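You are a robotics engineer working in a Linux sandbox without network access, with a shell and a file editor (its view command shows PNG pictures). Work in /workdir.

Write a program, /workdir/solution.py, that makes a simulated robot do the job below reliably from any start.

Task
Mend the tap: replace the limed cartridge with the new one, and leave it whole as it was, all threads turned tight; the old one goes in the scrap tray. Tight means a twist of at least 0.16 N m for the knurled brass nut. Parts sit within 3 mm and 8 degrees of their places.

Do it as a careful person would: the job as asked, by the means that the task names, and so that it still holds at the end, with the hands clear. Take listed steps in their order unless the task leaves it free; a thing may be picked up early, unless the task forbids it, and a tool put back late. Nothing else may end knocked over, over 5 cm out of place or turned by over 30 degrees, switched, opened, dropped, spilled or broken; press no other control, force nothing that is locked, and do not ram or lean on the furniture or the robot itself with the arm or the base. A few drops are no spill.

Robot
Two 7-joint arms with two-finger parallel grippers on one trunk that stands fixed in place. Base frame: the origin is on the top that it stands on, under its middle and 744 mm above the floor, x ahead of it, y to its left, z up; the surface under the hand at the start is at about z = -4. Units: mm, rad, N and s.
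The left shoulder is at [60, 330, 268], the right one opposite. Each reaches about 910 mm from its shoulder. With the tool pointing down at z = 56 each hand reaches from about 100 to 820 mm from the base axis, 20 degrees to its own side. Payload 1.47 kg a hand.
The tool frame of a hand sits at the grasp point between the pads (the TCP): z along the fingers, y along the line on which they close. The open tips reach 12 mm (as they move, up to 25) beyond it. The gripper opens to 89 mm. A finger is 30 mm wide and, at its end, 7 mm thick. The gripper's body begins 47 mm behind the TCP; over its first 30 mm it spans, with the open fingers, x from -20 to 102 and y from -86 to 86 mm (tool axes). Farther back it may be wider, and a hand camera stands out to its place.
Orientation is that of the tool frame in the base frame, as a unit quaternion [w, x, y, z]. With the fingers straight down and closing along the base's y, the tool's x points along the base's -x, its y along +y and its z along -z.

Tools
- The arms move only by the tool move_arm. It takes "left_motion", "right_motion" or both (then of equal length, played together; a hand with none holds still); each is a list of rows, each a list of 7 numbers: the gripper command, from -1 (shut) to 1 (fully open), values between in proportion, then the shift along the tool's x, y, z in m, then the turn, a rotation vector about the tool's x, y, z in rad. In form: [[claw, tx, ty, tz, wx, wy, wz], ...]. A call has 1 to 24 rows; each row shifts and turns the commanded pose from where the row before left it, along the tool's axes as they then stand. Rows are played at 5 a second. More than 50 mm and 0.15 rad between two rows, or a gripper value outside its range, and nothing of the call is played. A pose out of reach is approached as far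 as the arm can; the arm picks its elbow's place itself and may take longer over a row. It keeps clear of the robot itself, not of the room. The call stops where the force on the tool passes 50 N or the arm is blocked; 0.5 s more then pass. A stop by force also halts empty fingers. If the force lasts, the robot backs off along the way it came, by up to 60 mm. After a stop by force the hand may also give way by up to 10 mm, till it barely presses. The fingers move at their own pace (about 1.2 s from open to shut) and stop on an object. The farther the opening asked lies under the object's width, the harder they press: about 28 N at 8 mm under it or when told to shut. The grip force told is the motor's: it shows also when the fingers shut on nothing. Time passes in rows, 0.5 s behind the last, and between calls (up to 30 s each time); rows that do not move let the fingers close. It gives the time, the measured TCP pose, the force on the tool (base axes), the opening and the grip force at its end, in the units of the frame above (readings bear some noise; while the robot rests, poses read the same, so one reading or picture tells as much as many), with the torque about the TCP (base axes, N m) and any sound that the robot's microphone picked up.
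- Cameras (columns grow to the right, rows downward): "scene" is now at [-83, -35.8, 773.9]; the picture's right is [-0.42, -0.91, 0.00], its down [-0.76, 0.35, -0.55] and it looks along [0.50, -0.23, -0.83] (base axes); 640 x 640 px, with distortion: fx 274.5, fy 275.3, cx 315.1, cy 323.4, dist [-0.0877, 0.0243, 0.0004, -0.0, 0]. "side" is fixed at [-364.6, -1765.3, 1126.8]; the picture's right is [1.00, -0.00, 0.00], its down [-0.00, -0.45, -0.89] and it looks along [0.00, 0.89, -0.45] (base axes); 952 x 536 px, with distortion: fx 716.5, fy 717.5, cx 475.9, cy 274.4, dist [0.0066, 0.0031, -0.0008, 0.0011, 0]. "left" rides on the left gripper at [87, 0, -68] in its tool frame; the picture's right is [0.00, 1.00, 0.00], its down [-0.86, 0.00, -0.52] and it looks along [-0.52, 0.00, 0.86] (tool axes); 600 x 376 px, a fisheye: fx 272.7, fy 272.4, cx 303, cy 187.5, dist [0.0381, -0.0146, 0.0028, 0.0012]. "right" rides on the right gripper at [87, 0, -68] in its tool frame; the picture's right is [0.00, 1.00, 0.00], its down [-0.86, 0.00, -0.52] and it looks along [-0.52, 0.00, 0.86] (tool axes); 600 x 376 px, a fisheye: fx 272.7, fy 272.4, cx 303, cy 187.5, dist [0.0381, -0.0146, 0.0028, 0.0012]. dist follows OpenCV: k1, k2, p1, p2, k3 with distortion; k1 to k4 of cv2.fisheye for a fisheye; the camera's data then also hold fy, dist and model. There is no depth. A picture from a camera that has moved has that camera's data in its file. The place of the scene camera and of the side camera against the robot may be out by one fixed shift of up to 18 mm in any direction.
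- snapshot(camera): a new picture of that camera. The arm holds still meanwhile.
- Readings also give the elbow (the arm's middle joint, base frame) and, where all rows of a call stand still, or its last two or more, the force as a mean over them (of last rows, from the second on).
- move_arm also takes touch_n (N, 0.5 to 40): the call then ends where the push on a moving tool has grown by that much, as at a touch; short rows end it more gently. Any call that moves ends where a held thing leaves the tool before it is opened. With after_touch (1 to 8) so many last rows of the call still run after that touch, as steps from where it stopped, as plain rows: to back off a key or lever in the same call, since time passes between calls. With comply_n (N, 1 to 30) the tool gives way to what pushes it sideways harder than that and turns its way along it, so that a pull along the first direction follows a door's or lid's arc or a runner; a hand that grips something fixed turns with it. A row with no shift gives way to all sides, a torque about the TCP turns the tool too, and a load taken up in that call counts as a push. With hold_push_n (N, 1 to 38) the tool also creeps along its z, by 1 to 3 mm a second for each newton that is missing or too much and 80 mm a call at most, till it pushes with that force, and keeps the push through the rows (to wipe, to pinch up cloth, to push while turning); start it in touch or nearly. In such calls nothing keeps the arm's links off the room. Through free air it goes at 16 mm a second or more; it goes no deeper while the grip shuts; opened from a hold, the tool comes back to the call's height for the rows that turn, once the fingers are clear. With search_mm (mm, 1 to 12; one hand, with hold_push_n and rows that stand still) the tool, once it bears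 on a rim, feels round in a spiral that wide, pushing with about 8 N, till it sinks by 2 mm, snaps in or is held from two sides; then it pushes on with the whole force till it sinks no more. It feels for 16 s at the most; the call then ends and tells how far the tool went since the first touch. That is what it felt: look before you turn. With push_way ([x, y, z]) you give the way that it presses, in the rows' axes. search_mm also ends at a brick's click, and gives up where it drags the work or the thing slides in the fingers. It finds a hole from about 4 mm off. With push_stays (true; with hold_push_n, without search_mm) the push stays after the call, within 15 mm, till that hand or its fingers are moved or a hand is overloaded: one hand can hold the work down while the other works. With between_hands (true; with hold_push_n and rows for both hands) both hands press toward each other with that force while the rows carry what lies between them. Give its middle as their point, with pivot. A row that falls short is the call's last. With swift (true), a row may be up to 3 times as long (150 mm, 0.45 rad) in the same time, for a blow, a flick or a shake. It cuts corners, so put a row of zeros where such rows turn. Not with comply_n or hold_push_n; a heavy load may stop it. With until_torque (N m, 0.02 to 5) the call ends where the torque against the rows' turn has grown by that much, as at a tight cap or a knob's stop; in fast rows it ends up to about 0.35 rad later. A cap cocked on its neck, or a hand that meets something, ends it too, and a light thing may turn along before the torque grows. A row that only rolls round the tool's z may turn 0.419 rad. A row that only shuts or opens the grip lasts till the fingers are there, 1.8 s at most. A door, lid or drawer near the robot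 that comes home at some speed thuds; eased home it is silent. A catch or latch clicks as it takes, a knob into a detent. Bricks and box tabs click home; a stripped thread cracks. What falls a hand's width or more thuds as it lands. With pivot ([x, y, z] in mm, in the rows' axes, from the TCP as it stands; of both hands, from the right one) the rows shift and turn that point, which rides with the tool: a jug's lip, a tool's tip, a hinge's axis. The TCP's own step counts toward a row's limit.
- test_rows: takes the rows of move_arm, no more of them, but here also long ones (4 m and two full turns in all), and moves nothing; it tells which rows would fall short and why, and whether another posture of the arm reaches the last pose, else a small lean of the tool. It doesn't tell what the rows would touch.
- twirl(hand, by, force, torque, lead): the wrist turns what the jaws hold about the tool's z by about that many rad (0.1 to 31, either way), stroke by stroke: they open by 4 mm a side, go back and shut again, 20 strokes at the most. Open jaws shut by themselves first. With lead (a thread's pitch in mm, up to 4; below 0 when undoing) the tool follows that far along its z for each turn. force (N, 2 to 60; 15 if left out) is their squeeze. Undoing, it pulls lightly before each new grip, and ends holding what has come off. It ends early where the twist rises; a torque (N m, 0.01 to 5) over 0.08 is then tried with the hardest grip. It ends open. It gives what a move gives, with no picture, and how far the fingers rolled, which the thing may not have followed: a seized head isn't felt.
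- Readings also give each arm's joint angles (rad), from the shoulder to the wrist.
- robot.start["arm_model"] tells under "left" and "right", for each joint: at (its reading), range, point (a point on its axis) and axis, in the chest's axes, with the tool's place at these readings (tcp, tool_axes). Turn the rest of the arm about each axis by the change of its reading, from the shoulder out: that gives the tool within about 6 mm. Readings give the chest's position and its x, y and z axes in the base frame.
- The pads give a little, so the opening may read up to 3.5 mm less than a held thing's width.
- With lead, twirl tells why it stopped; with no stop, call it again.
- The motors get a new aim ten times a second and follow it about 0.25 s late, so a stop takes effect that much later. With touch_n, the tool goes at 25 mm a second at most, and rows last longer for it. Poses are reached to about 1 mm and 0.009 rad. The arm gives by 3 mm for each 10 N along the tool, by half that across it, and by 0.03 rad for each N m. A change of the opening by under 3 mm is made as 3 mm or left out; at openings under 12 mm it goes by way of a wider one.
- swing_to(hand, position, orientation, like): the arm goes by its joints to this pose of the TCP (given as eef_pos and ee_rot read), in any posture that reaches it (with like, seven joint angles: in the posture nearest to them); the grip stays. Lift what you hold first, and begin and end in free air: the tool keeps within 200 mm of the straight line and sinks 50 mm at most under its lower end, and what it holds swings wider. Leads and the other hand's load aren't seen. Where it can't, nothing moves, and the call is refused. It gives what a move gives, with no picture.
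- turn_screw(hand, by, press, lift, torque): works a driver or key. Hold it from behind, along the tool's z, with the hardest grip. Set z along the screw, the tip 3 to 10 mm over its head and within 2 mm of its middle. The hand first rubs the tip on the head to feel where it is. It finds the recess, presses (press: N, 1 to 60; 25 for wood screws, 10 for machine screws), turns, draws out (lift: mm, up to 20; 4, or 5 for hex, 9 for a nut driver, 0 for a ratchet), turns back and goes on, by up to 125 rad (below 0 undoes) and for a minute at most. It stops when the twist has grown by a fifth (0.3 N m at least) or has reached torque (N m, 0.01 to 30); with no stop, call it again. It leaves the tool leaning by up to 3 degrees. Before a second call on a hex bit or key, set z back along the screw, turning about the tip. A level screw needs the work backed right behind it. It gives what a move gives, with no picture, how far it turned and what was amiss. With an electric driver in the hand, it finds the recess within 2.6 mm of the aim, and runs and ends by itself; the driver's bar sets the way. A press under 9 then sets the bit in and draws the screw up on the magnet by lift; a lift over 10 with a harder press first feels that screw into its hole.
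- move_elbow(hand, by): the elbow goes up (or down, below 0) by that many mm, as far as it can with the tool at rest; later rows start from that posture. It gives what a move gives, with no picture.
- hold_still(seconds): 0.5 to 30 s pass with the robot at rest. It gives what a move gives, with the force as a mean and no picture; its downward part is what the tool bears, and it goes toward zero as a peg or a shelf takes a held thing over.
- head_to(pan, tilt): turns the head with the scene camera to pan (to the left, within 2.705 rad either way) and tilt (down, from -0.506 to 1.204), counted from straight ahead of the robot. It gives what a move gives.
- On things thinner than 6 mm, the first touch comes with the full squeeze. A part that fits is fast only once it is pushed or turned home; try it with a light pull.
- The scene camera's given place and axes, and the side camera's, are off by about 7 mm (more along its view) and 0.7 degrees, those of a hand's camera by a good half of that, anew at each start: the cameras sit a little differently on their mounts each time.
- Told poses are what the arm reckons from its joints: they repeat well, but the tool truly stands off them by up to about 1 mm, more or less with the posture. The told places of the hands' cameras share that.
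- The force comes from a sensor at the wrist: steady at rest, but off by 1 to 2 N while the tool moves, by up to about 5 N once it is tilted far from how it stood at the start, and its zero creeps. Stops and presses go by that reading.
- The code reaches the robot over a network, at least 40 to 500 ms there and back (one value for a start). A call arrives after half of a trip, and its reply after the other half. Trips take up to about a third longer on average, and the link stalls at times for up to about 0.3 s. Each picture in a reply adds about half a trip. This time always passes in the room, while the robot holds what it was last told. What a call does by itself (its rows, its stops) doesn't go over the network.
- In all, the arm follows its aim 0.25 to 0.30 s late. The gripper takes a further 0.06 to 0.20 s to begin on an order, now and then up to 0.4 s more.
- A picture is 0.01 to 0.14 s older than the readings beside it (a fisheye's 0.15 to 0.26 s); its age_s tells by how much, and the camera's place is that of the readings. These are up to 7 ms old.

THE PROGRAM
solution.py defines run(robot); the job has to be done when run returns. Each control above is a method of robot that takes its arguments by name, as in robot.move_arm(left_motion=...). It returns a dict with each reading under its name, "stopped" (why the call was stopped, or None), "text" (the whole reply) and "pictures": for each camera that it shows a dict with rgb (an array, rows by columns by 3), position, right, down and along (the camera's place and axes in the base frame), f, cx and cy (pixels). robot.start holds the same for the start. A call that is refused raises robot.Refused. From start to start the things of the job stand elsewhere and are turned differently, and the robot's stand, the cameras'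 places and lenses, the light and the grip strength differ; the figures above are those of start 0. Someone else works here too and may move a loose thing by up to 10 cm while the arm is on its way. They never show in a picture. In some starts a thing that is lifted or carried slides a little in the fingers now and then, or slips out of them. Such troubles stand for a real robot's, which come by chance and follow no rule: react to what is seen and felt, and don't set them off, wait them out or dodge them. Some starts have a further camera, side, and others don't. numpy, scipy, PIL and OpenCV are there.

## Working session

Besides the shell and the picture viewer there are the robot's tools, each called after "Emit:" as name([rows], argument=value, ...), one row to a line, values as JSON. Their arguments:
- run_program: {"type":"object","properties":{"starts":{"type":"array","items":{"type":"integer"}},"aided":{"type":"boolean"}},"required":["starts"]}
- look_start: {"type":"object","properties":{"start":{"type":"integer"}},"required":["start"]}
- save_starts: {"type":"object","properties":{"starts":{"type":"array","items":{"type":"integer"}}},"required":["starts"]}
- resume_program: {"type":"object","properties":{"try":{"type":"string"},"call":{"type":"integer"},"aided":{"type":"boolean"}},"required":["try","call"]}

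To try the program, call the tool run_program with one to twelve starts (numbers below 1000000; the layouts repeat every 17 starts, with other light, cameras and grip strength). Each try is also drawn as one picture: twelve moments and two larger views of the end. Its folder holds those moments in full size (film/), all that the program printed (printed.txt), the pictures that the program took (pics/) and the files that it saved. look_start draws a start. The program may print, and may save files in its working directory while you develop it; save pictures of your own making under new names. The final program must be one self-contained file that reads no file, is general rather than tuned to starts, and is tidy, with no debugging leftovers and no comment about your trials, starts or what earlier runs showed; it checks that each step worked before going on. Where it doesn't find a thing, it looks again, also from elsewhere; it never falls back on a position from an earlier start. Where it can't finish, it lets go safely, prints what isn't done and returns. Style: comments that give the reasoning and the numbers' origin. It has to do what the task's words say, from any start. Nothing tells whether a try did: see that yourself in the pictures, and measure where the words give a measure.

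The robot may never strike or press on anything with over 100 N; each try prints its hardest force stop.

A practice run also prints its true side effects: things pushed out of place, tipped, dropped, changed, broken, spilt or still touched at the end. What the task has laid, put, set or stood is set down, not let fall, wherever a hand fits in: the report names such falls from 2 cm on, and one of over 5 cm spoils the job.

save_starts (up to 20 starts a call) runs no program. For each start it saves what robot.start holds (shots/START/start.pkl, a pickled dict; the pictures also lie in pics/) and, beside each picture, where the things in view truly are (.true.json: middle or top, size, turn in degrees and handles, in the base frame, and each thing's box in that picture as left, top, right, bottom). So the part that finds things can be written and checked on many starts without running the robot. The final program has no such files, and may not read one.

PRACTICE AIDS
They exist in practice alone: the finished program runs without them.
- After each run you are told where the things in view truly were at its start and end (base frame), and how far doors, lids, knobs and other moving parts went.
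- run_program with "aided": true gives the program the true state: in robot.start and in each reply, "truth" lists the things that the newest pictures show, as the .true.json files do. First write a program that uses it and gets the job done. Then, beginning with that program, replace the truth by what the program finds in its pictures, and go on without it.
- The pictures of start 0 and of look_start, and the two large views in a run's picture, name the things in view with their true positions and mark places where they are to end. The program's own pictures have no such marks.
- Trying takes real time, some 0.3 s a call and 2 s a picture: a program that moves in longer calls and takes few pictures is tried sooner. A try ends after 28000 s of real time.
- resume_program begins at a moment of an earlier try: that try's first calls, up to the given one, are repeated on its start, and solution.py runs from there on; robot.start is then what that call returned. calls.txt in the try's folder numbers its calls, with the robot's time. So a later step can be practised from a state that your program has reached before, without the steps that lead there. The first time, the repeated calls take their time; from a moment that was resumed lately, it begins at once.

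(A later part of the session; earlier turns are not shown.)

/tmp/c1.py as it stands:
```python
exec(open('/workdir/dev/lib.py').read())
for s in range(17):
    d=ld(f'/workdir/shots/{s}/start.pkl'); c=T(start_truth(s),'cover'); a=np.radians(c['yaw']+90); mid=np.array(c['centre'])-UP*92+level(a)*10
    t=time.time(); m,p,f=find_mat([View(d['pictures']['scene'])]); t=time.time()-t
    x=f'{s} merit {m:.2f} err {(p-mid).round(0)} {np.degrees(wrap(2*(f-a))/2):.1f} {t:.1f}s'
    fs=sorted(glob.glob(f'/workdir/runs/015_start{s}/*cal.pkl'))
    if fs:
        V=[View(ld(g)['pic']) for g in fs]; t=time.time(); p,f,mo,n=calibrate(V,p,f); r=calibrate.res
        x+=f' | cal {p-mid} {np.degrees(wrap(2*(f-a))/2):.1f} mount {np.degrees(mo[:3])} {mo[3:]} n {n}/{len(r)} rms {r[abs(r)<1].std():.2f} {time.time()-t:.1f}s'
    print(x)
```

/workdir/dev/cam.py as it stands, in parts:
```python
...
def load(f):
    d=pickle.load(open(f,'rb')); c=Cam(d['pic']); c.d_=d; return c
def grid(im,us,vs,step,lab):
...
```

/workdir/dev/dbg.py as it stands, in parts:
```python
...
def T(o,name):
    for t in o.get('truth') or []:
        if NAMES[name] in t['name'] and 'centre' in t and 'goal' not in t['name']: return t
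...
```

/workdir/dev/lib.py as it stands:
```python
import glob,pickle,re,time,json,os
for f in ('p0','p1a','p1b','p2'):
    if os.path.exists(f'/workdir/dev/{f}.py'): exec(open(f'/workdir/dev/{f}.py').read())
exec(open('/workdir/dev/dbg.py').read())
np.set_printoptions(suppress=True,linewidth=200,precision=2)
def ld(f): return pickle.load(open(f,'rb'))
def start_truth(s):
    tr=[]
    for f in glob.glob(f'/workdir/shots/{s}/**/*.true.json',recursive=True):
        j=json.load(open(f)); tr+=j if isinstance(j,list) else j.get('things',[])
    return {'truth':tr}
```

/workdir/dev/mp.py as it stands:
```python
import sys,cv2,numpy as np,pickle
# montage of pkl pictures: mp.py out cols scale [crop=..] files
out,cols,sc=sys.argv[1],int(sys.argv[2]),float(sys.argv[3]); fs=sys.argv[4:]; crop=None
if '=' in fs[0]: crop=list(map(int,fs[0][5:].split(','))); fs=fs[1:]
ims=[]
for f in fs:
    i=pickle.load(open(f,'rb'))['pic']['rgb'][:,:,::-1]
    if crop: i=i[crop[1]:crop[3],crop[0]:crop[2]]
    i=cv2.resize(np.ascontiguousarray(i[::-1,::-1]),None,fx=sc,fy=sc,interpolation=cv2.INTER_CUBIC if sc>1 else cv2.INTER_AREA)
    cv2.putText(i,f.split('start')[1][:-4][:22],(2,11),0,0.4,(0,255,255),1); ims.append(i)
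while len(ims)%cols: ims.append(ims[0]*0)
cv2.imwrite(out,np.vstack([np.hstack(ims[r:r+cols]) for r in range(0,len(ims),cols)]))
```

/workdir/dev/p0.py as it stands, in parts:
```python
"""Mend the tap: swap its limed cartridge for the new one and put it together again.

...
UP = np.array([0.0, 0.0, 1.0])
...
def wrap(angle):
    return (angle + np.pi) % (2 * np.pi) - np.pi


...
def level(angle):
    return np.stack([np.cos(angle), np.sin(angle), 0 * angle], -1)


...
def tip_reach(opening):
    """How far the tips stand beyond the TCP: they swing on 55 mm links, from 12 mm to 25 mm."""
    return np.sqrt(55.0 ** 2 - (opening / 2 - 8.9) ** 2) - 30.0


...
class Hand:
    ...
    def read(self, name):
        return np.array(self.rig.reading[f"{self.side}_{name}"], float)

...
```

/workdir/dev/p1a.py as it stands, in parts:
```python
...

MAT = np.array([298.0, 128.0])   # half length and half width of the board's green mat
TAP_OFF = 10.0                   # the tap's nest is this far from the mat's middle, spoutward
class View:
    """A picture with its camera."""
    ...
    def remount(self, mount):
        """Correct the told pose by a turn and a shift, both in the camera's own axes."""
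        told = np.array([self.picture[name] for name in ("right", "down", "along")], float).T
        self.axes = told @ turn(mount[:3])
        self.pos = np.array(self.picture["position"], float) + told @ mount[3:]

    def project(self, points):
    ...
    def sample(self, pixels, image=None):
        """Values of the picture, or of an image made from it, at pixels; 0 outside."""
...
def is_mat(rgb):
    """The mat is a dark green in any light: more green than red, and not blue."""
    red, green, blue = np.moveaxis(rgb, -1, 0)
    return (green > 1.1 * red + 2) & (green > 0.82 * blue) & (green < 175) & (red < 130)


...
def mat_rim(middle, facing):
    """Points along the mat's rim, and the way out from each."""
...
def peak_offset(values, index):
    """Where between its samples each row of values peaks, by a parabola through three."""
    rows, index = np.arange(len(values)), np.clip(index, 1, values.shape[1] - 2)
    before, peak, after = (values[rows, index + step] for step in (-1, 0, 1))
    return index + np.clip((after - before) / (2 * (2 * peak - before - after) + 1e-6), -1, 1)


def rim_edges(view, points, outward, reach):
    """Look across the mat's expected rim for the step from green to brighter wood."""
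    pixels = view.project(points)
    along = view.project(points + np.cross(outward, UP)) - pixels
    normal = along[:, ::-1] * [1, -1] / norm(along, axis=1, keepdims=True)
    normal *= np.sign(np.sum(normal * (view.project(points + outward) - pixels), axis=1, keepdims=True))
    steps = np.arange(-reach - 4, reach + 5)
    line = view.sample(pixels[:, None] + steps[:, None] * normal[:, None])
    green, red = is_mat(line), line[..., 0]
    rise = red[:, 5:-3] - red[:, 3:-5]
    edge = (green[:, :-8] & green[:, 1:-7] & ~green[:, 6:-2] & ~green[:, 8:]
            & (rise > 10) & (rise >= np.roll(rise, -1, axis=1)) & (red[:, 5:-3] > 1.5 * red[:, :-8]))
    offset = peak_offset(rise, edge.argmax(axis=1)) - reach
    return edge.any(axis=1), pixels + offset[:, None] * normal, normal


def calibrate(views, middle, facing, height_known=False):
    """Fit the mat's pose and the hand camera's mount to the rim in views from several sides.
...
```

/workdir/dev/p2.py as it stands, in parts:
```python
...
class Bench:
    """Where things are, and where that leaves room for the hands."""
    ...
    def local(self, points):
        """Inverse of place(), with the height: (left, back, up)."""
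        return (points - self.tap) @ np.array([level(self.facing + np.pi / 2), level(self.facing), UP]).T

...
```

```bash
cd /workdir; python /tmp/c1.py; ls runs/015_start1; cat shots/0/pics/*scene*.true.json | python -c "
import json,sys
j=json.load(sys.stdin)
j=j if isinstance(j,list) else j['things']
for t in j: print(t)"; python dev/mp.py /tmp/a.png 2 1 runs/015_start1/0[1-4]_cal.pkl
```

```text
0 merit 0.70 err [-10.  17.  -1.] 0.0 0.3s
1 merit 0.64 err [  7. -18.  -2.] 0.0 0.3s | cal [ 1.58  0.24 -4.35] 0.4 mount [ 0.07 -0.14 -0.1 ] [ 1.35 -0.21 -5.77] n 538/571 rms 0.38 0.3s
2 merit 0.70 err [ 6. 11.  1.] 0.0 0.3s
3 merit 0.77 err [-12.  10.  -1.] 1.3 0.3s | cal [ 1.12  0.34 -1.57] -0.2 mount [-0.19  0.03  0.04] [-0.19 -3.63 -0.22] n 532/541 rms 0.37 0.2s
4 merit 0.75 err [-9. 16. -1.] 0.0 0.3s | cal [-0.09  0.16 -2.73] 0.0 mount [ 0.2  -0.1  -0.04] [ 0.08  0.49 -0.58] n 583/584 rms 0.34 0.2s
5 merit 0.75 err [ 1.  6. -3.] 0.1 0.3s | cal [ 1.12 -0.41 -8.2 ] 0.0 mount [0.49 0.21 0.23] [-1.34 -0.42 -1.78] n 489/501 rms 0.31 0.2s
6 merit 0.71 err [12.  6.  3.] 1.3 0.3s | cal [ 1.55  0.17 -5.77] 0.1 mount [-0.38 -0.32 -0.03] [ 0.29 -3.52 -0.95] n 571/584 rms 0.40 0.2s
7 merit 0.73 err [11.  2.  0.] -0.8 0.3s | cal [ 0.75 -0.47  0.29] -1.1 mount [-0.08  0.1   0.17] [ 2.23 -1.21 -3.59] n 562/569 rms 0.39 0.2s
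8 merit 0.63 err [-4. -1. -1.] 1.0 0.3s | cal [ 0.3   0.36 -3.98] -0.3 mount [-0.65  0.   -0.06] [ 0.38 -3.9  -1.07] n 492/526 rms 0.37 0.2s
9 merit 0.75 err [ 0. -9.  3.] -0.7 0.3s | cal [ 1.87 -0.44  0.99] 0.4 mount [-0.29  0.48  0.16] [-0.42  0.14 -0.54] n 461/516 rms 0.41 0.3s
10 merit 0.68 err [31.  5. -1.] 0.0 0.3s | cal [-2.07  0.9  -6.46] -0.8 mount [-0.45  0.13  0.02] [ 2.27 -0.84 -0.38] n 508/583 rms 0.39 0.3s
11 merit 0.77 err [10.  1.  0.] 0.0 0.3s
12 merit 0.67 err [-8.  9. -2.] 0.5 0.3s
13 merit 0.74 err [-3. -4.  3.] 1.0 0.3s | cal [ 0.36  0.42 -9.98] -0.1 mount [0.24 0.06 0.08] [-1.22  1.78  0.46] n 534/590 rms 0.31 0.2s
14 merit 0.76 err [3. 7. 0.] -0.6 0.3s | cal [-1.17 -0.31 -3.71] -0.1 mount [ 0.22  0.02 -0.  ] [-0.19 -0.07 -0.75] n 564/575 rms 0.32 0.2s
15 merit 0.76 err [-13.  20.  -2.] 0.3 0.3s | cal [ 0.03 -0.8  -5.02] -0.9 mount [ 0.49 -0.08 -0.06] [2.22 4.4  0.31] n 533/541 rms 0.40 0.2s
16 merit 0.72 err [ 5. 11. -1.] -1.0 0.3s
01_cal.pkl
02_cal.pkl
03_cal.pkl
04_cal.pkl
05_held_lever.pkl
06_parked_lever.pkl
07_held_cover.pkl
08_parked_cover.pkl
09_held_nut.pkl
10_parked_nut.pkl
11_held_ring.pkl
12_parked_ring.pkl
13_held_limed.pkl
14_tray.pkl
15_parked_limed.pkl
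16_find_new.pkl
17_around_new.pkl
18_gripped_new.pkl
19_over_new.pkl
20_unpressed_new.pkl
21_after_new.pkl
22_find_ring.pkl
23_around_ring.pkl
24_around_ring.pkl
25_gripped_ring.pkl
26_over_ring.pkl
27_unpressed_ring.pkl
28_after_ring.pkl
29_find_nut.pkl
30_around_nut.pkl
31_around_nut.pkl
32_gripped_nut.pkl
33_end.pkl
34_end.pkl
calls.txt
film
film.png
pics
printed.txt
solution.py
{'name': 'new cartridge', 'centre': [382.0, -273.0, 47.0], 'size': [30.0, 30.0, 78.0], 'yaw': 80.0, 'tilt': 0, 'foot_top_z': [8.0, 87.0], 'box': [312, 309, 321, 328]}
{'name': 'chrome tap cover', 'centre': [266.0, -102.0, 100.0], 'size': [56.0, 56.0, 44.0], 'yaw': -76.0, 'tilt': 0, 'foot_top_z': [78.0, 122.0], 'box': [268, 348, 290, 372]}
{'name': 'black tap lever', 'centre': [237.0, -110.0, 140.0], 'size': [32.0, 91.0, 25.0], 'yaw': -76.0, 'tilt': 0, 'foot_top_z': [128.0, 153.0], 'box': [271, 345, 297, 374]}
{'name': 'scrap tray', 'top': [258.0, -275.0, 12.0], 'size': [100.0, 100.0], 'yaw': -76.0}
{'name': 'tap leaflet', 'centre': [528.0, -71.0, 129.0], 'size': [420.0, 193.0, 265.0], 'yaw': -78.0, 'tilt': 0, 'foot_top_z': [-4.0, 261.0], 'box': [147, 220, 311, 367]}
{'name': 'basin tap body', 'centre': [241.0, -108.0, 50.0], 'size': [100.0, 150.0, 84.0], 'yaw': -76.0, 'tilt': 0, 'foot_top_z': [8.0, 92.0], 'box': [259, 355, 305, 395]}
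{'name': 'tap work board', 'centre': [275.0, -100.0, 9.0], 'size': [600.0, 260.0, 26.0], 'yaw': -76.0, 'tilt': 0, 'foot_top_z': [-4.0, 22.0], 'box': [171, 298, 364, 478]}
{'name': 'red t-shirt', 'centre': [378.0, -714.0, 28.0], 'corners': [[267.0, -690.0, 0.0], [452.0, -817.0, 4.0], [484.0, -733.0, -2.0], [285.0, -635.0, 0.0]], 'top_z': 107.0, 'own_corners': [[302.0, -738.0, -3.0], [370.0, -712.0, -3.0], [449.0, -797.0, -3.0], [305.0, -653.0, -3.0]], 'lies_open': 0.21, 'neck': [464.0, -715.0, 1.0]}
{'name': 'scrap tray', 'centre': [258.0, -275.0, 21.0], 'size': [110.0, 110.0, 25.0], 'yaw': -76.0, 'tilt': 0, 'foot_top_z': [8.0, 33.0], 'box': [311, 330, 358, 375]}
```

View /tmp/a.png

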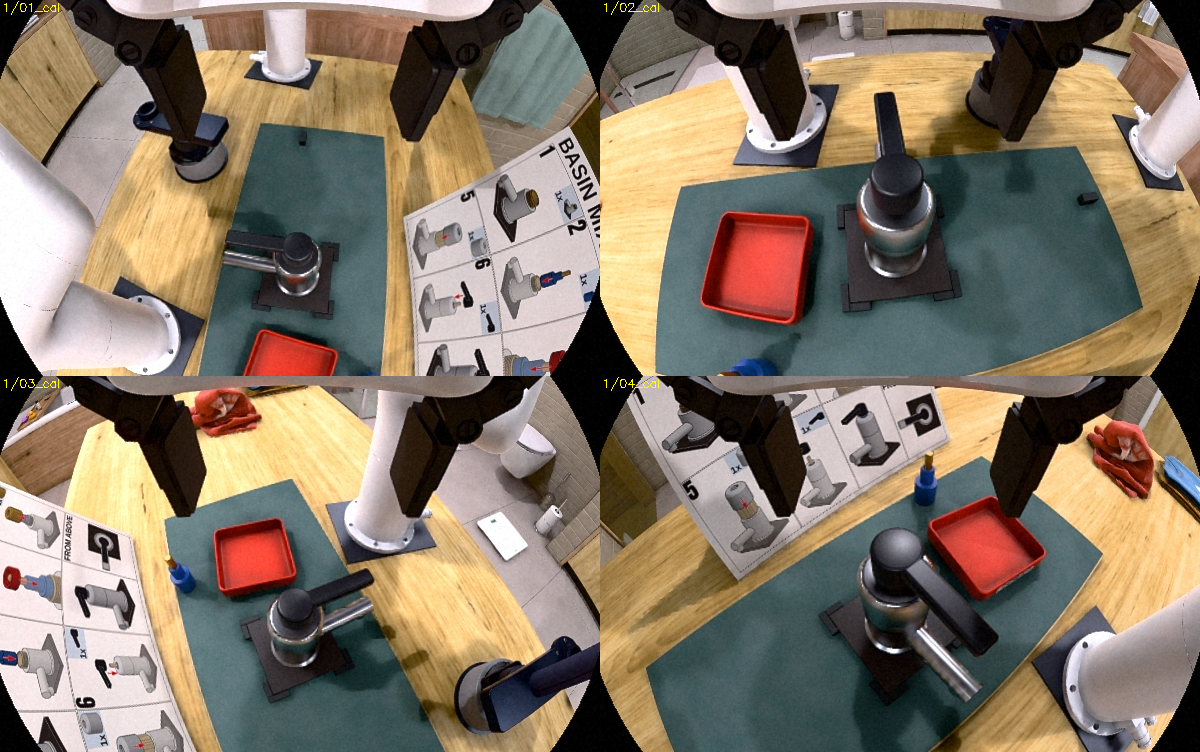

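```bash
cd /workdir; cat > /tmp/c2.py <<'E'
exec(open('/workdir/dev/lib.py').read())
for s in (1,3,4,5,6,7,8,9,10,13,14,15):
    c=T(start_truth(s),'cover'); a=np.radians(c['yaw']+90); mid=np.array(c['centre'])-UP*92+level(a)*10
    b=[t for t in start_truth(s)['truth'] if 'board' in t['name']][0]
    L=[l for l in open(f'runs/015_start{s}/printed.txt') if l.startswith('REF')][0]
    z=float(re.search(r'\[(.*?)\]',L).group(1).split(',')[2])-144.5-tip_reach(0)
    fs=sorted(glob.glob(f'/workdir/runs/015_start{s}/*.pkl')); fs=[f for f in fs if re.search('cal|held|find|tray|after',f)]
    V=[View(ld(g)['pic']) for g in fs]; MAT[:]=[298,128]
    p,f,mo,n=calibrate(V[:4],mid,a)
    st=np.array([*mo,*p,f,298,128,0.]); 
    for reach in (16,8,4,3,3):
        MAT[:]=st[10:12]; pts,out=mat_rim(st[6:9],st[9]); N=len(pts)
        loc=(pts-st[6:9])@np.array([level(st[9]+np.pi/2),level(st[9])]).T/MAT
        for v in V: v.remount(st[:6])
        E=[rim_edges(v,pts,out,reach) for v in V]
        def mis(t):
            rim=t[6:9]+(loc*t[10:12])@np.array([level(t[9]+np.pi/2),level(t[9])]); r=[]
            for v,(seen,px,nm) in zip(V,E):
                v.remount(t[:6]); r.append((np.sum((v.project(rim)-px)*nm,1)+t[12])[seen])
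            return np.concatenate(r+[t[:3]/0.01,t[3:6]/4,[(t[8]-z)/0.05]])
        fit=least_squares(mis,st,x_scale=[.01]*3+[4]*3+[5,5,1,.1,3,3,.5],loss='cauchy',f_scale=reach/6); st=fit.x
    r=fit.fun
    print(s,'z touch-truth',round(z-mid[2],1),'mid-board',st[6:8]-b['centre'][:2],'tapoff',(mid-b['centre'])[:2],'yaw',round(np.degrees(st[9])-90-b['yaw'],1),c['yaw']-b['yaw'],'mount',np.degrees(st[:3]),st[3:6],'MAT',st[10:],(abs(r)<1).sum(),len(r),r[abs(r)<1].std().round(2))
E
python /tmp/c2.py
```

```text
1 z touch-truth 0.0 mid-board [ 1.   -0.14] tapoff [-0.15 -0.26] yaw 0.4 0.0 mount [ 0.07 -0.17 -0.01] [ 0.88  1.57 -6.6 ] MAT [296.87 126.68  -0.13] 1778 1805 0.28
3 z touch-truth 0.2 mid-board [ 0.39 -0.14] tapoff [-0.26 -0.19] yaw -0.1 0.0 mount [-0.12  0.14 -0.08] [-0.76 -3.16  1.6 ] MAT [297.58 127.31  -0.69] 2166 2193 0.29
4 z touch-truth 0.6 mid-board [-0.25 -0.03] tapoff [-0.15 -0.26] yaw 0.1 0.0 mount [ 0.15 -0.08 -0.19] [ 0.23  1.14 -0.92] MAT [296.76 126.75  -0.15] 1062 1069 0.2
5 z touch-truth -0.1 mid-board [ 0.29 -0.84] tapoff [-0.52 -0.7 ] yaw -0.0 0.0 mount [0.47 0.2  0.23] [-1.45  2.83 -5.64] MAT [296.77 126.88  -0.33] 2121 2141 0.28
6 z touch-truth 0.4 mid-board [1.17 0.26] tapoff [0.15 0.43] yaw 0.1 0.0 mount [-0.49 -0.23 -0.15] [-0.   -1.9  -3.02] MAT [296.74 126.8   -0.37] 2368 2383 0.29
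7 z touch-truth 0.2 mid-board [-0.02 -0.45] tapoff [-0.52 -0.01] yaw -0.5 0.0 mount [-0.05  0.32 -0.28] [ 1.57 -1.26 -1.32] MAT [296.94 126.82  -0.04] 2441 2461 0.24
8 z touch-truth -0.2 mid-board [0.34 0.07] tapoff [-0.   -0.17] yaw 0.1 0.0 mount [-0.58  0.13 -0.28] [-0.19 -1.99 -1.61] MAT [297.56 127.21  -0.43] 2133 2161 0.27
9 z touch-truth 0.6 mid-board [ 1.93 -0.29] tapoff [0.45 0.61] yaw 0.3 0.0 mount [-0.5   0.5   0.32] [-1.02 -1.88  1.12] MAT [297.97 127.19  -0.31] 2081 2189 0.33
10 z touch-truth 0.0 mid-board [-0.72  0.42] tapoff [0.98 0.7 ] yaw -0.5 0.0 mount [-0.37  0.46 -0.28] [ 0.32  1.88 -1.76] MAT [297.52 127.25  -0.96] 2444 2504 0.37
13 z touch-truth -0.4 mid-board [0.13 0.79] tapoff [-0.04  0.87] yaw -0.4 0.0 mount [ 0.27 -0.2   0.4 ] [-0.67  6.14 -4.46] MAT [297.48 127.14  -0.53] 2451 2468 0.3
14 z touch-truth -0.2 mid-board [-1.37 -0.51] tapoff [-0.18 -0.31] yaw -0.2 0.0 mount [ 0.12  0.05 -0.01] [-0.53  0.26 -1.77] MAT [297.71 127.27  -0.42] 949 952 0.23
15 z touch-truth 0.2 mid-board [-0.4  -0.62] tapoff [-0.57  0.34] yaw -0.6 0.0 mount [ 0.42  0.03 -0.36] [ 2.07  5.62 -1.31] MAT [297.33 127.05  -0.46] 2032 2048 0.26
```

```bash
cd /workdir; fs=""; for s in 3 5 6 7 8 10 13 15; do for n in new ring nut cover lever; do fs="$fs $(ls runs/015_start$s/*find_$n.pkl | tail -1)"; done; done; python dev/mp.py /tmp/a.png 10 0.9 crop=203,70,403,290 $fs
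```

```text
(no output)
```

View /tmp/a.png

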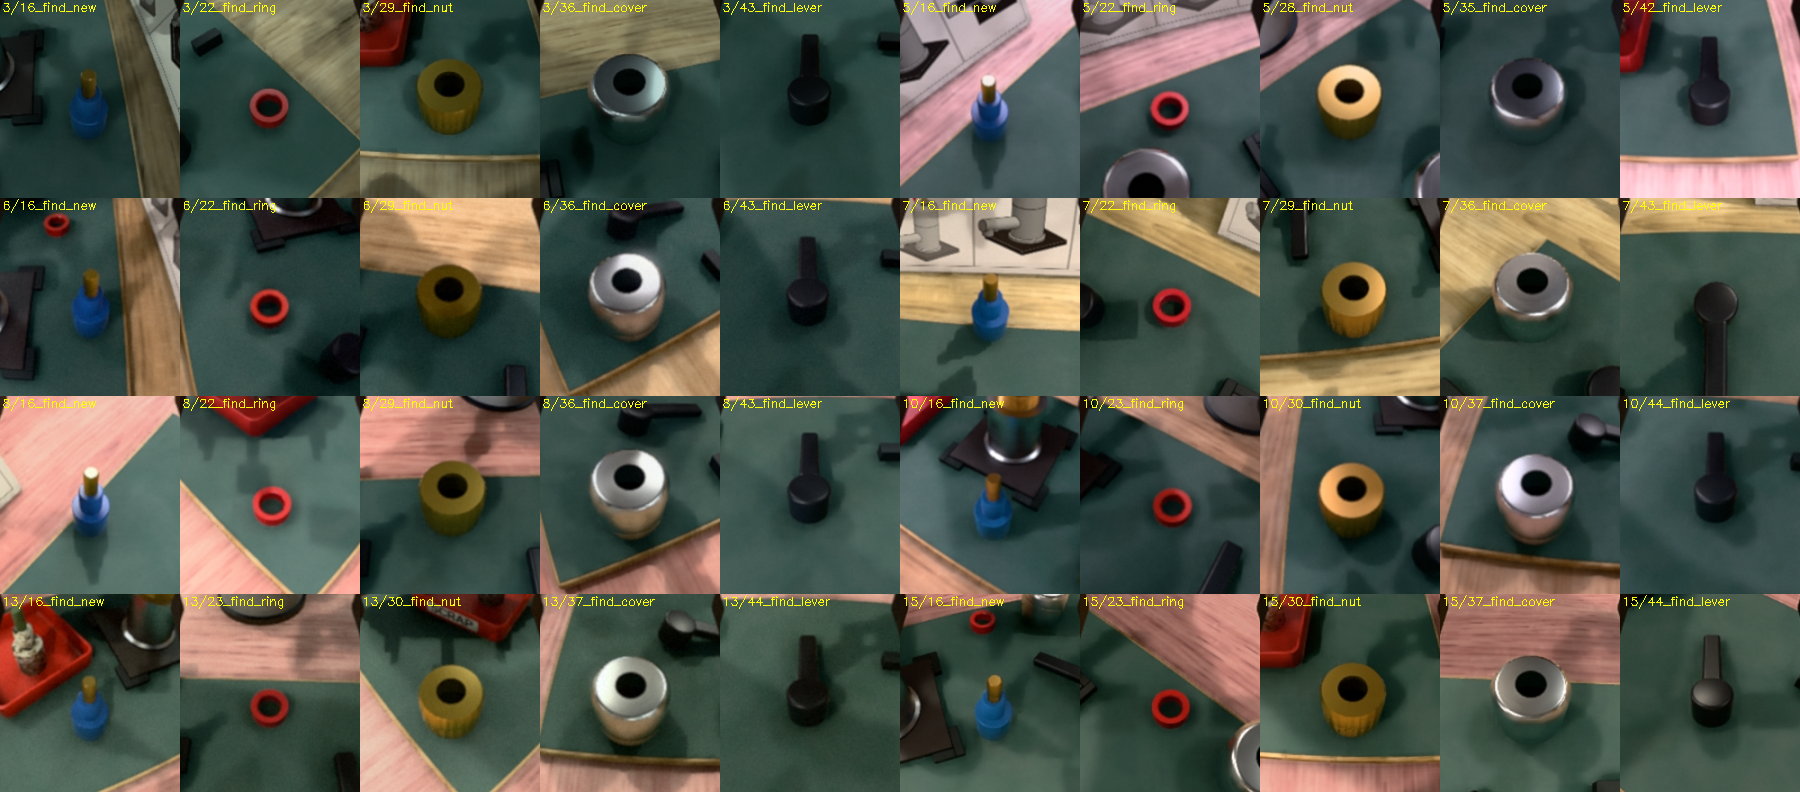

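```bash
cd /workdir; python - <<'E'
import re
s=open('dev/p1a.py').read()
s=s.replace("MAT = np.array([298.0, 128.0]) ","MAT = np.array([297.0, 127.0]) ")
s=s.replace("""    offset = peak_offset(rise, edge.argmax(axis=1)) - reach
""","""    # Blur lets the bright side of an edge eat about 0.4 px into the dark one.
    offset = peak_offset(rise, edge.argmax(axis=1)) - reach + 0.4
""")
open('dev/p1a.py','w').write(s)
E
python /tmp/c1.py | grep cal
cat > dev/mkcal.py <<'E'
exec(open('/workdir/dev/lib.py').read())
C={}
for s in (1,3,4,5,6,7,8,9,10,13,14,15):
    c=T(start_truth(s),'cover'); a=np.radians(c['yaw']+90); mid=np.array(c['centre'])-UP*92+level(a)*10
    L=[l for l in open(f'runs/015_start{s}/printed.txt') if l.startswith('REF')][0]
    mid[2]=float(re.search(r'\[(.*?)\]',L).group(1).split(',')[2])-144.5-tip_reach(0)
    D=[ld(g) for g in sorted(glob.glob(f'/workdir/runs/015_start{s}/*cal.pkl'))]
    C[s]=calibrate([View(d['pic']) for d in D],mid,a,True)
    print(s,C[s][0]-mid,np.degrees(C[s][2][:3]),C[s][2][3:],[(n,[np.subtract(T(d,n)['centre'],T(start_truth(s),n)['centre'])[:2].tolist() for d in D if T(d,n)][-1:]) for n in ('tray','new cartridge') if T(start_truth(s),n)])
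pickle.dump(C,open('/tmp/cal015.pkl','wb'))
for s in range(17):
    st=start_truth(s); c=T(st,'cover'); a=np.radians(c['yaw']+90); B=Bench(np.array(c['centre'])-UP*92,a,[])
    print(s,B.tap,round(np.degrees(wrap(a))),T(st,'lever')['yaw']-c['yaw'],[B.local(np.array(T(st,n)['centre']))[:2].round() for n in ('tray','new cartridge') if T(st,n)])
E
python dev/mkcal.py
```

```text
1 merit 0.64 err [  7. -18.  -2.] 0.0 0.3s | cal [ 1.42  0.37 -5.93] 0.5 mount [ 0.13 -0.12 -0.21] [ 1.31 -1.41 -1.16] n 567/571 rms 0.25 0.2s
3 merit 0.77 err [-12.  10.  -1.] 1.3 0.4s | cal [0.85 0.22 0.81] -0.2 mount [-0.21  0.05 -0.01] [-0.28 -3.37  0.84] n 539/541 rms 0.23 0.2s
4 merit 0.75 err [-9. 16. -1.] 0.0 0.4s | cal [-0.19  0.18 -0.98] 0.1 mount [ 0.21 -0.08 -0.11] [0.11 0.66 0.93] n 582/584 rms 0.20 0.2s
5 merit 0.75 err [ 1.  6. -3.] 0.1 0.3s | cal [ 1.06 -0.17 -5.79] 0.2 mount [0.44 0.33 0.06] [-1.83 -0.53 -0.93] n 494/500 rms 0.26 0.2s
6 merit 0.71 err [12.  6.  3.] 1.3 0.3s | cal [ 1.42  0.22 -3.  ] 0.3 mount [-0.41 -0.22 -0.21] [-0.06 -3.07 -0.34] n 583/587 rms 0.27 0.2s
7 merit 0.73 err [11.  2.  0.] -0.8 0.3s | cal [ 0.83 -0.41  0.68] -1.0 mount [0.03 0.06 0.06] [ 2.55 -1.06 -0.96] n 569/569 rms 0.20 0.2s
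8 merit 0.63 err [-4. -1. -1.] 1.0 0.4s | cal [ 0.28  0.52 -0.87] -0.2 mount [-0.59 -0.06 -0.13] [ 0.87 -2.66 -0.64] n 516/522 rms 0.24 0.2s
9 merit 0.75 err [ 0. -9.  3.] -0.7 0.3s | cal [ 2.01 -0.62  3.45] 0.4 mount [-0.38  0.52  0.18] [-0.73 -0.38  0.11] n 514/515 rms 0.33 0.2s
10 merit 0.68 err [31.  5. -1.] 0.0 0.3s | cal [-2.13 -0.09 -2.51] -0.8 mount [-0.46  0.26 -0.01] [ 1.22  0.33 -0.38] n 579/586 rms 0.31 0.2s
13 merit 0.74 err [-3. -4.  3.] 1.0 0.3s | cal [ 0.2   0.38 -5.69] -0.1 mount [ 0.27 -0.11  0.01] [-0.17  3.37  0.05] n 589/591 rms 0.28 0.2s
14 merit 0.76 err [3. 7. 0.] -0.6 0.3s | cal [-1.36 -0.37 -1.29] -0.1 mount [ 0.14  0.08 -0.05] [-0.61 -0.35  0.05] n 571/571 rms 0.23 0.2s
15 merit 0.76 err [-13.  20.  -2.] 0.3 0.3s | cal [ 0.02 -0.88 -1.78] -0.8 mount [ 0.4  -0.04 -0.13] [2.   4.37 0.41] n 535/541 rms 0.23 0.2s
1 [ 1.42  0.37 -0.  ] [ 0.13 -0.13 -0.22] [ 1.33  1.67 -6.25] [('tray', [[0.0, 0.0]]), ('new cartridge', [[0.0, 0.0]])]
3 [0.81 0.2  0.  ] [-0.2   0.04  0.  ] [-0.22 -3.64  1.36] [('tray', [[0.0, 0.0]]), ('new cartridge', [[0.0, 0.0]])]
4 [-0.19  0.18 -0.  ] [ 0.21 -0.08 -0.11] [ 0.11  1.47 -0.45] [('tray', [[0.0, 0.0]]), ('new cartridge', [[0.0, 0.0]])]
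5 [ 1.04 -0.16 -0.  ] [0.43 0.34 0.04] [-1.87  2.39 -5.83] [('tray', [[0.0, 0.0]]), ('new cartridge', [[0.0, 0.0]])]
6 [ 1.41  0.21 -0.  ] [-0.41 -0.24 -0.19] [ 0.07 -1.31 -3.24] [('tray', [[0.0, 0.0]]), ('new cartridge', [[0.0, 0.0]])]
7 [ 0.83 -0.41  0.  ] [0.03 0.07 0.05] [ 2.53 -1.3  -0.57] [('tray', [[0.0, 0.0]]), ('new cartridge', [[0.0, 0.0]])]
8 [ 0.28  0.52 -0.  ] [-0.59 -0.07 -0.12] [ 0.89 -2.31 -1.24] [('tray', [[0.0, 0.0]]), ('new cartridge', [[0.0, 0.0]])]
9 [ 2.01 -0.64  0.  ] [-0.39  0.53  0.17] [-0.74 -1.9   2.52] [('tray', [[0.0, 0.0]]), ('new cartridge', [[0.0, 0.0]])]
10 [-2.13 -0.08 -0.  ] [-0.46  0.26 -0.01] [ 1.21  1.65 -2.54] [('tray', [[0.0, 0.0]]), ('new cartridge', [[0.0, 0.0]])]
13 [ 0.22  0.4  -0.  ] [ 0.27 -0.11  0.01] [-0.12  6.11 -4.5 ] [('new cartridge', [[0.0, 0.0]])]
14 [-1.36 -0.36 -0.  ] [ 0.14  0.08 -0.05] [-0.6   0.21 -0.92] [('tray', [[0.0, 0.0]]), ('new cartridge', [[0.0, 0.0]])]
15 [ 0.02 -0.87 -0.  ] [ 0.4  -0.05 -0.13] [ 2.08  5.4  -1.28] [('tray', [[0.0, 0.0]]), ('new cartridge', [[0.0, 0.0]])]
0 [ 266. -102.    8.] 14 0.0 [array([-166.,  -50.]), array([-194.,   71.])]
1 [ 249. -154.    9.] 10 0.0 [array([-146.,    9.]), array([-143.,  119.])]
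2 [ 281. -133.    6.] 12 0.0 [array([-164.,  -51.]), array([-163.,   75.])]
3 [403. 175.   8.] -55 0.0 [array([-165.,  -51.]), array([-61., 100.])]
4 [296. -18.   8.] 10 0.0 [array([-137.,  -32.]), array([ 3., 90.])]
5 [249.  -1.  10.] 32 0.0 [array([-165.,  -50.]), array([-95., 121.])]
6 [367. 163.   4.] -59 0.0 [array([-188.,  -15.]), array([ -4., 106.])]
7 [532.  24.   7.] 93 0.0 [array([-165.,  -51.]), array([-102.,  136.])]
8 [ 268. -191.    8.] -1 0.0 [array([-165.,  -49.]), array([-110.,  124.])]
9 [425. 193.   4.] -57 0.0 [array([-127.,  -56.]), array([-88., 136.])]
10 [233. -93.   8.] 4 0.0 [array([-163.,   15.]), array([30., 90.])]
11 [288. -34.   7.] 8 0.0 [array([-165.,  -52.]), array([-190.,   90.])]
12 [ 303. -128.    9.] -8 0.0 [array([-166.,  -50.]), array([-69., 139.])]
13 [257. -84.   4.] 5 0.0 [array([-107.,   79.])]
14 [377. 167.   7.] -47 0.0 [array([-161.,  -12.]), array([-108.,  103.])]
15 [415. 200.   9.] -50 0.0 [array([-165.,  -51.]), array([89., 40.])]
16 [247. -83.   8.] 1 0.0 [array([-149.,  -38.]), array([-197.,   73.])]
```

```bash
cd /workdir; cat > /tmp/c3.py <<'E'
exec(open('/workdir/dev/lib.py').read())
import matplotlib; matplotlib.use('Agg'); import matplotlib.pyplot as plt
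C=ld('/tmp/cal015.pkl')
print(T(start_truth(12),'new cartridge'))
sh={'new cartridge':(15,-39,-5,'b'),'limed cartridge':(15,-35,-5,'c'),'ring':(14.5,-5.5,5.5,'r'),'nut':(23.5,-18,18,'y'),'cover':(28,-22,22,'m'),'lever':(12,-10,10,'k')}
fig,ax=plt.subplots(4,6,figsize=(20,13)); ax=ax.ravel()
for k,s in enumerate(C):
    mid,f,mo,_=C[s]
    for n,(r,a,b,col) in sh.items():
        fs=sorted(glob.glob(f'runs/015_start{s}/*find_{n.split()[0]}.pkl')) or sorted(glob.glob(f'runs/015_start{s}/*parked_{n.split()[0]}.pkl'))
        if not fs: continue
        d=ld(fs[-1]); v=View(d['pic'],mo); t=T(d,n); c=np.array(t['centre'])
        if n=='lever': c=c-level(np.radians(t['yaw']-90))*26
        g=mid+np.random.uniform(-1,1,(1500,2))*MAT@np.array([level(f+np.pi/2),level(f)]); m=v.sample(v.project(g)); ref=np.median(m[is_mat(m)],0)
        pts=np.vstack([c+level(np.linspace(0,6.28,24))*r+UP*z for z in (a,b)])
        mask=np.zeros(v.rgb.shape[:2],np.uint8); cv2.fillConvexPoly(mask,cv2.convexHull(np.int32(v.project(pts).round())),1); mask=cv2.erode(mask,np.ones((5,5)))
        g=mid-UP*12+np.c_[np.random.uniform(-300,300,100),np.random.choice([-150,150],100)]@np.array([level(f+np.pi/2),level(f)]); w=v.sample(v.project(g))
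        for px,cc in ((w[w.sum(1)>0],'orange'),(m[is_mat(m)][:150],'g'),(v.rgb[mask>0][::5],col)):
            L=np.log((px+8)/(ref+8)); ax[2*k].scatter(L[:,0]-L[:,1],L[:,2]-L[:,1],s=2,c=cc); ax[2*k+1].scatter(L[:,0]-L[:,1],L[:,1],s=2,c=cc)
        print(s,n[:3],ref.round(),end='; ')
    print(); ax[2*k].axis([-1,2.5,-2,1.2]); ax[2*k+1].axis([-1,2.5,-2,2]); ax[2*k].grid(); ax[2*k+1].grid(); ax[2*k].set_title(s)
plt.tight_layout(); plt.savefig('/tmp/a.png',dpi=85)
E
python /tmp/c3.py
```

```text
Traceback (most recent call last):
  File "/tmp/c3.py", line 2, in <module>
    import matplotlib; matplotlib.use('Agg'); import matplotlib.pyplot as plt
    ^^^^^^^^^^^^^^^^^
ModuleNotFoundError: No module named 'matplotlib'
```

View /tmp/a.png

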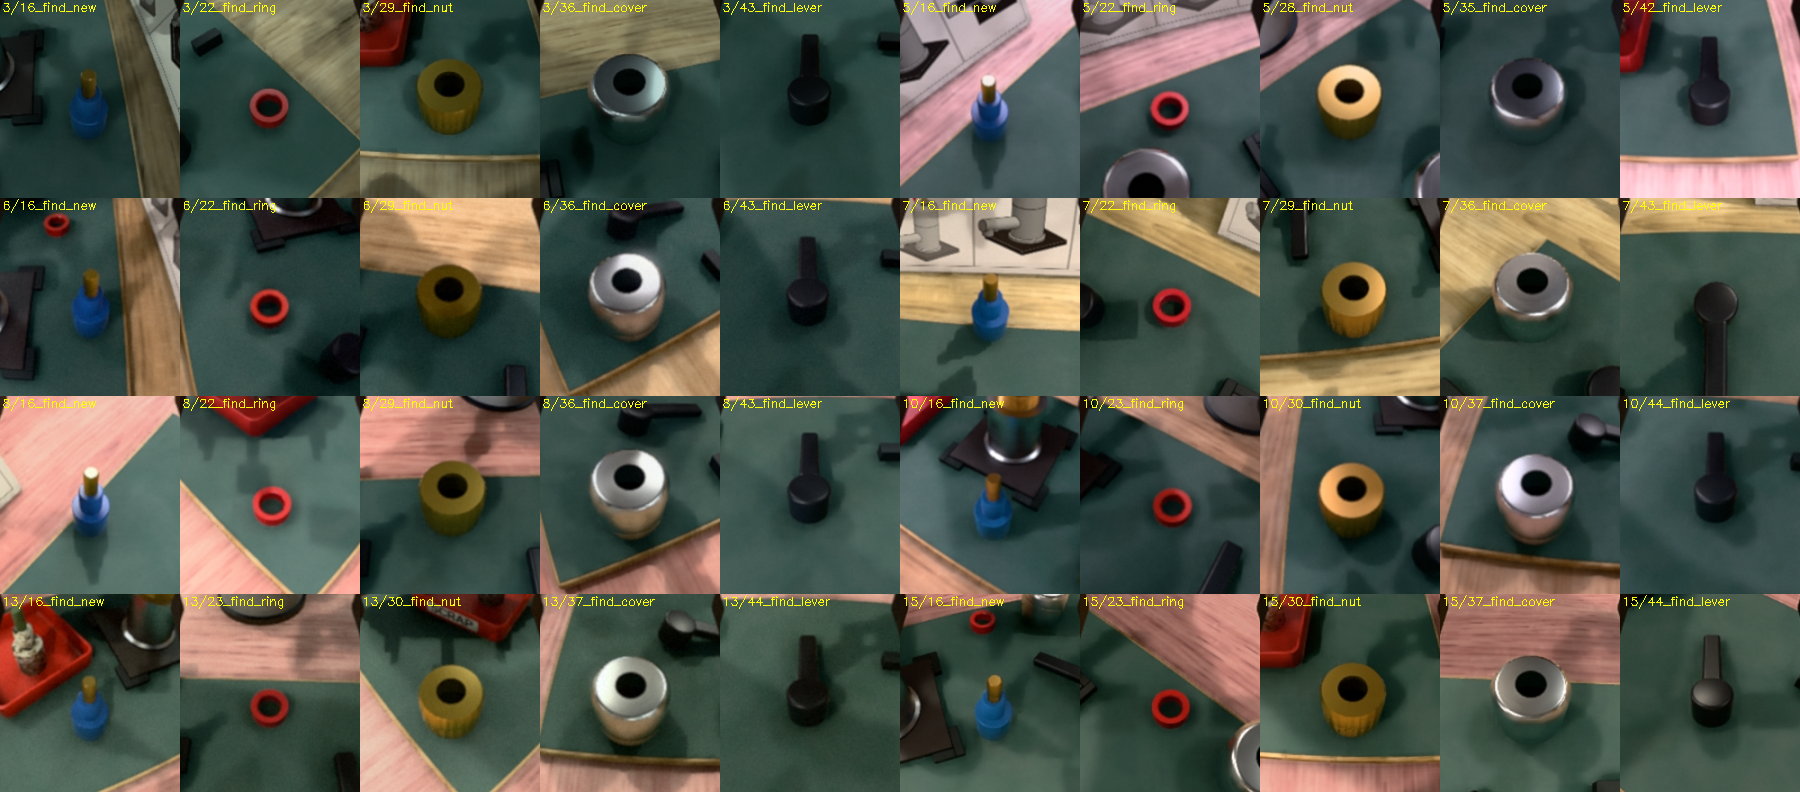

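```bash
cd /workdir; python - <<'E'
s=open('/tmp/c3.py').read()
s=s.replace("import matplotlib; matplotlib.use('Agg'); import matplotlib.pyplot as plt","""
class A:
    def __init__(s):
        s.i=np.full((280,260,3),255,np.uint8)
        for x in np.arange(-1,2.6,.5): cv2.line(s.i,(int(70+x*70),0),(int(70+x*70),280),(0,0,0) if x==0 else (215,)*3)
        for y in np.arange(-2,2.1,.5): cv2.line(s.i,(0,int(140-y*70)),(250,int(140-y*70)),(0,0,0) if y==0 else (215,)*3)
    def scatter(q,x,y,s,c):
        for a,b in zip(x,y): cv2.circle(q.i,(int(70+a*70),int(140-b*70)),1,{'b':(255,0,0),'c':(220,220,0),'r':(0,0,255),'y':(0,200,200),'m':(255,0,255),'k':(0,0,0),'g':(0,200,0),'orange':(0,120,255)}[c],-1)
""")
s=s.replace("fig,ax=plt.subplots(4,6,figsize=(20,13)); ax=ax.ravel()","ax=[A() for _ in range(24)]")
s=s[:s.index("    print(); ax")]+"""    print(); cv2.putText(ax[2*k].i,str(s),(5,20),0,.7,(0,0,0))
cv2.imwrite('/tmp/a.png',np.vstack([np.hstack([a.i for a in ax[r:r+6]]) for r in range(0,24,6)]))
"""
open('/tmp/c3.py','w').write(s)
E
python /tmp/c3.py
```

```text
{'name': 'new cartridge', 'centre': [431.0, -216.0, 48.0], 'size': [30.0, 30.0, 78.0], 'yaw': 82.0, 'tilt': 0, 'foot_top_z': [9.0, 87.0], 'box': [725, 332, 738, 359]}
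1 new [63. 84. 85.]; 1 lim [71. 92. 95.]; 1 rin [53. 76. 77.]; 1 nut [52. 75. 76.]; 1 cov [52. 73. 75.]; 1 lev [51. 74. 74.]; 
3 new [31. 55. 50.]; 3 lim [39. 66. 61.]; 3 rin [39. 66. 60.]; 3 nut [40. 65. 60.]; 3 cov [31. 55. 50.]; 3 lev [38. 64. 59.]; 
4 nut [58. 80. 75.]; 4 cov [ 78. 104.  99.]; 4 lev [47. 68. 63.]; 
5 new [70. 87. 89.]; 5 lim [57. 75. 76.]; 5 rin [59. 75. 77.]; 5 nut [50. 69. 69.]; 5 cov [50. 68. 68.]; 5 lev [69. 87. 89.]; 
6 new [37. 59. 56.]; 6 lim [34. 55. 51.]; 6 rin [43. 65. 61.]; 6 nut [36. 60. 56.]; 6 cov [40. 64. 61.]; 6 lev [41. 63. 59.]; 
7 new [67. 89. 79.]; 7 lim [68. 89. 79.]; 7 rin [57. 79. 70.]; 7 nut [61. 83. 73.]; 7 cov [57. 80. 70.]; 7 lev [63. 85. 75.]; 
8 new [ 88. 114. 106.]; 8 lim [65. 85. 79.]; 8 rin [76. 99. 92.]; 8 nut [47. 70. 64.]; 8 cov [56. 77. 71.]; 8 lev [65. 89. 82.]; 
9 new [49. 67. 66.]; 9 lim [53. 72. 71.]; 9 rin [50. 67. 65.]; 9 nut [51. 70. 69.]; 9 cov [43. 62. 60.]; 9 lev [51. 70. 68.]; 
10 new [47. 71. 69.]; 10 lim [51. 72. 72.]; 10 rin [48. 67. 66.]; 10 nut [53. 74. 73.]; 10 cov [55. 76. 75.]; 10 lev [55. 76. 75.]; 
13 new [54. 75. 62.]; 13 lim [61. 83. 69.]; 13 rin [43. 63. 50.]; 13 nut [66. 87. 74.]; 13 cov [59. 80. 67.]; 13 lev [58. 79. 66.]; 
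14 cov [48. 67. 63.]; 14 lev [45. 65. 60.]; 
15 new [55. 75. 62.]; 15 lim [52. 72. 59.]; 15 rin [53. 73. 60.]; 15 nut [60. 80. 67.]; 15 cov [68. 89. 75.]; 15 lev [56. 74. 62.]; 
```

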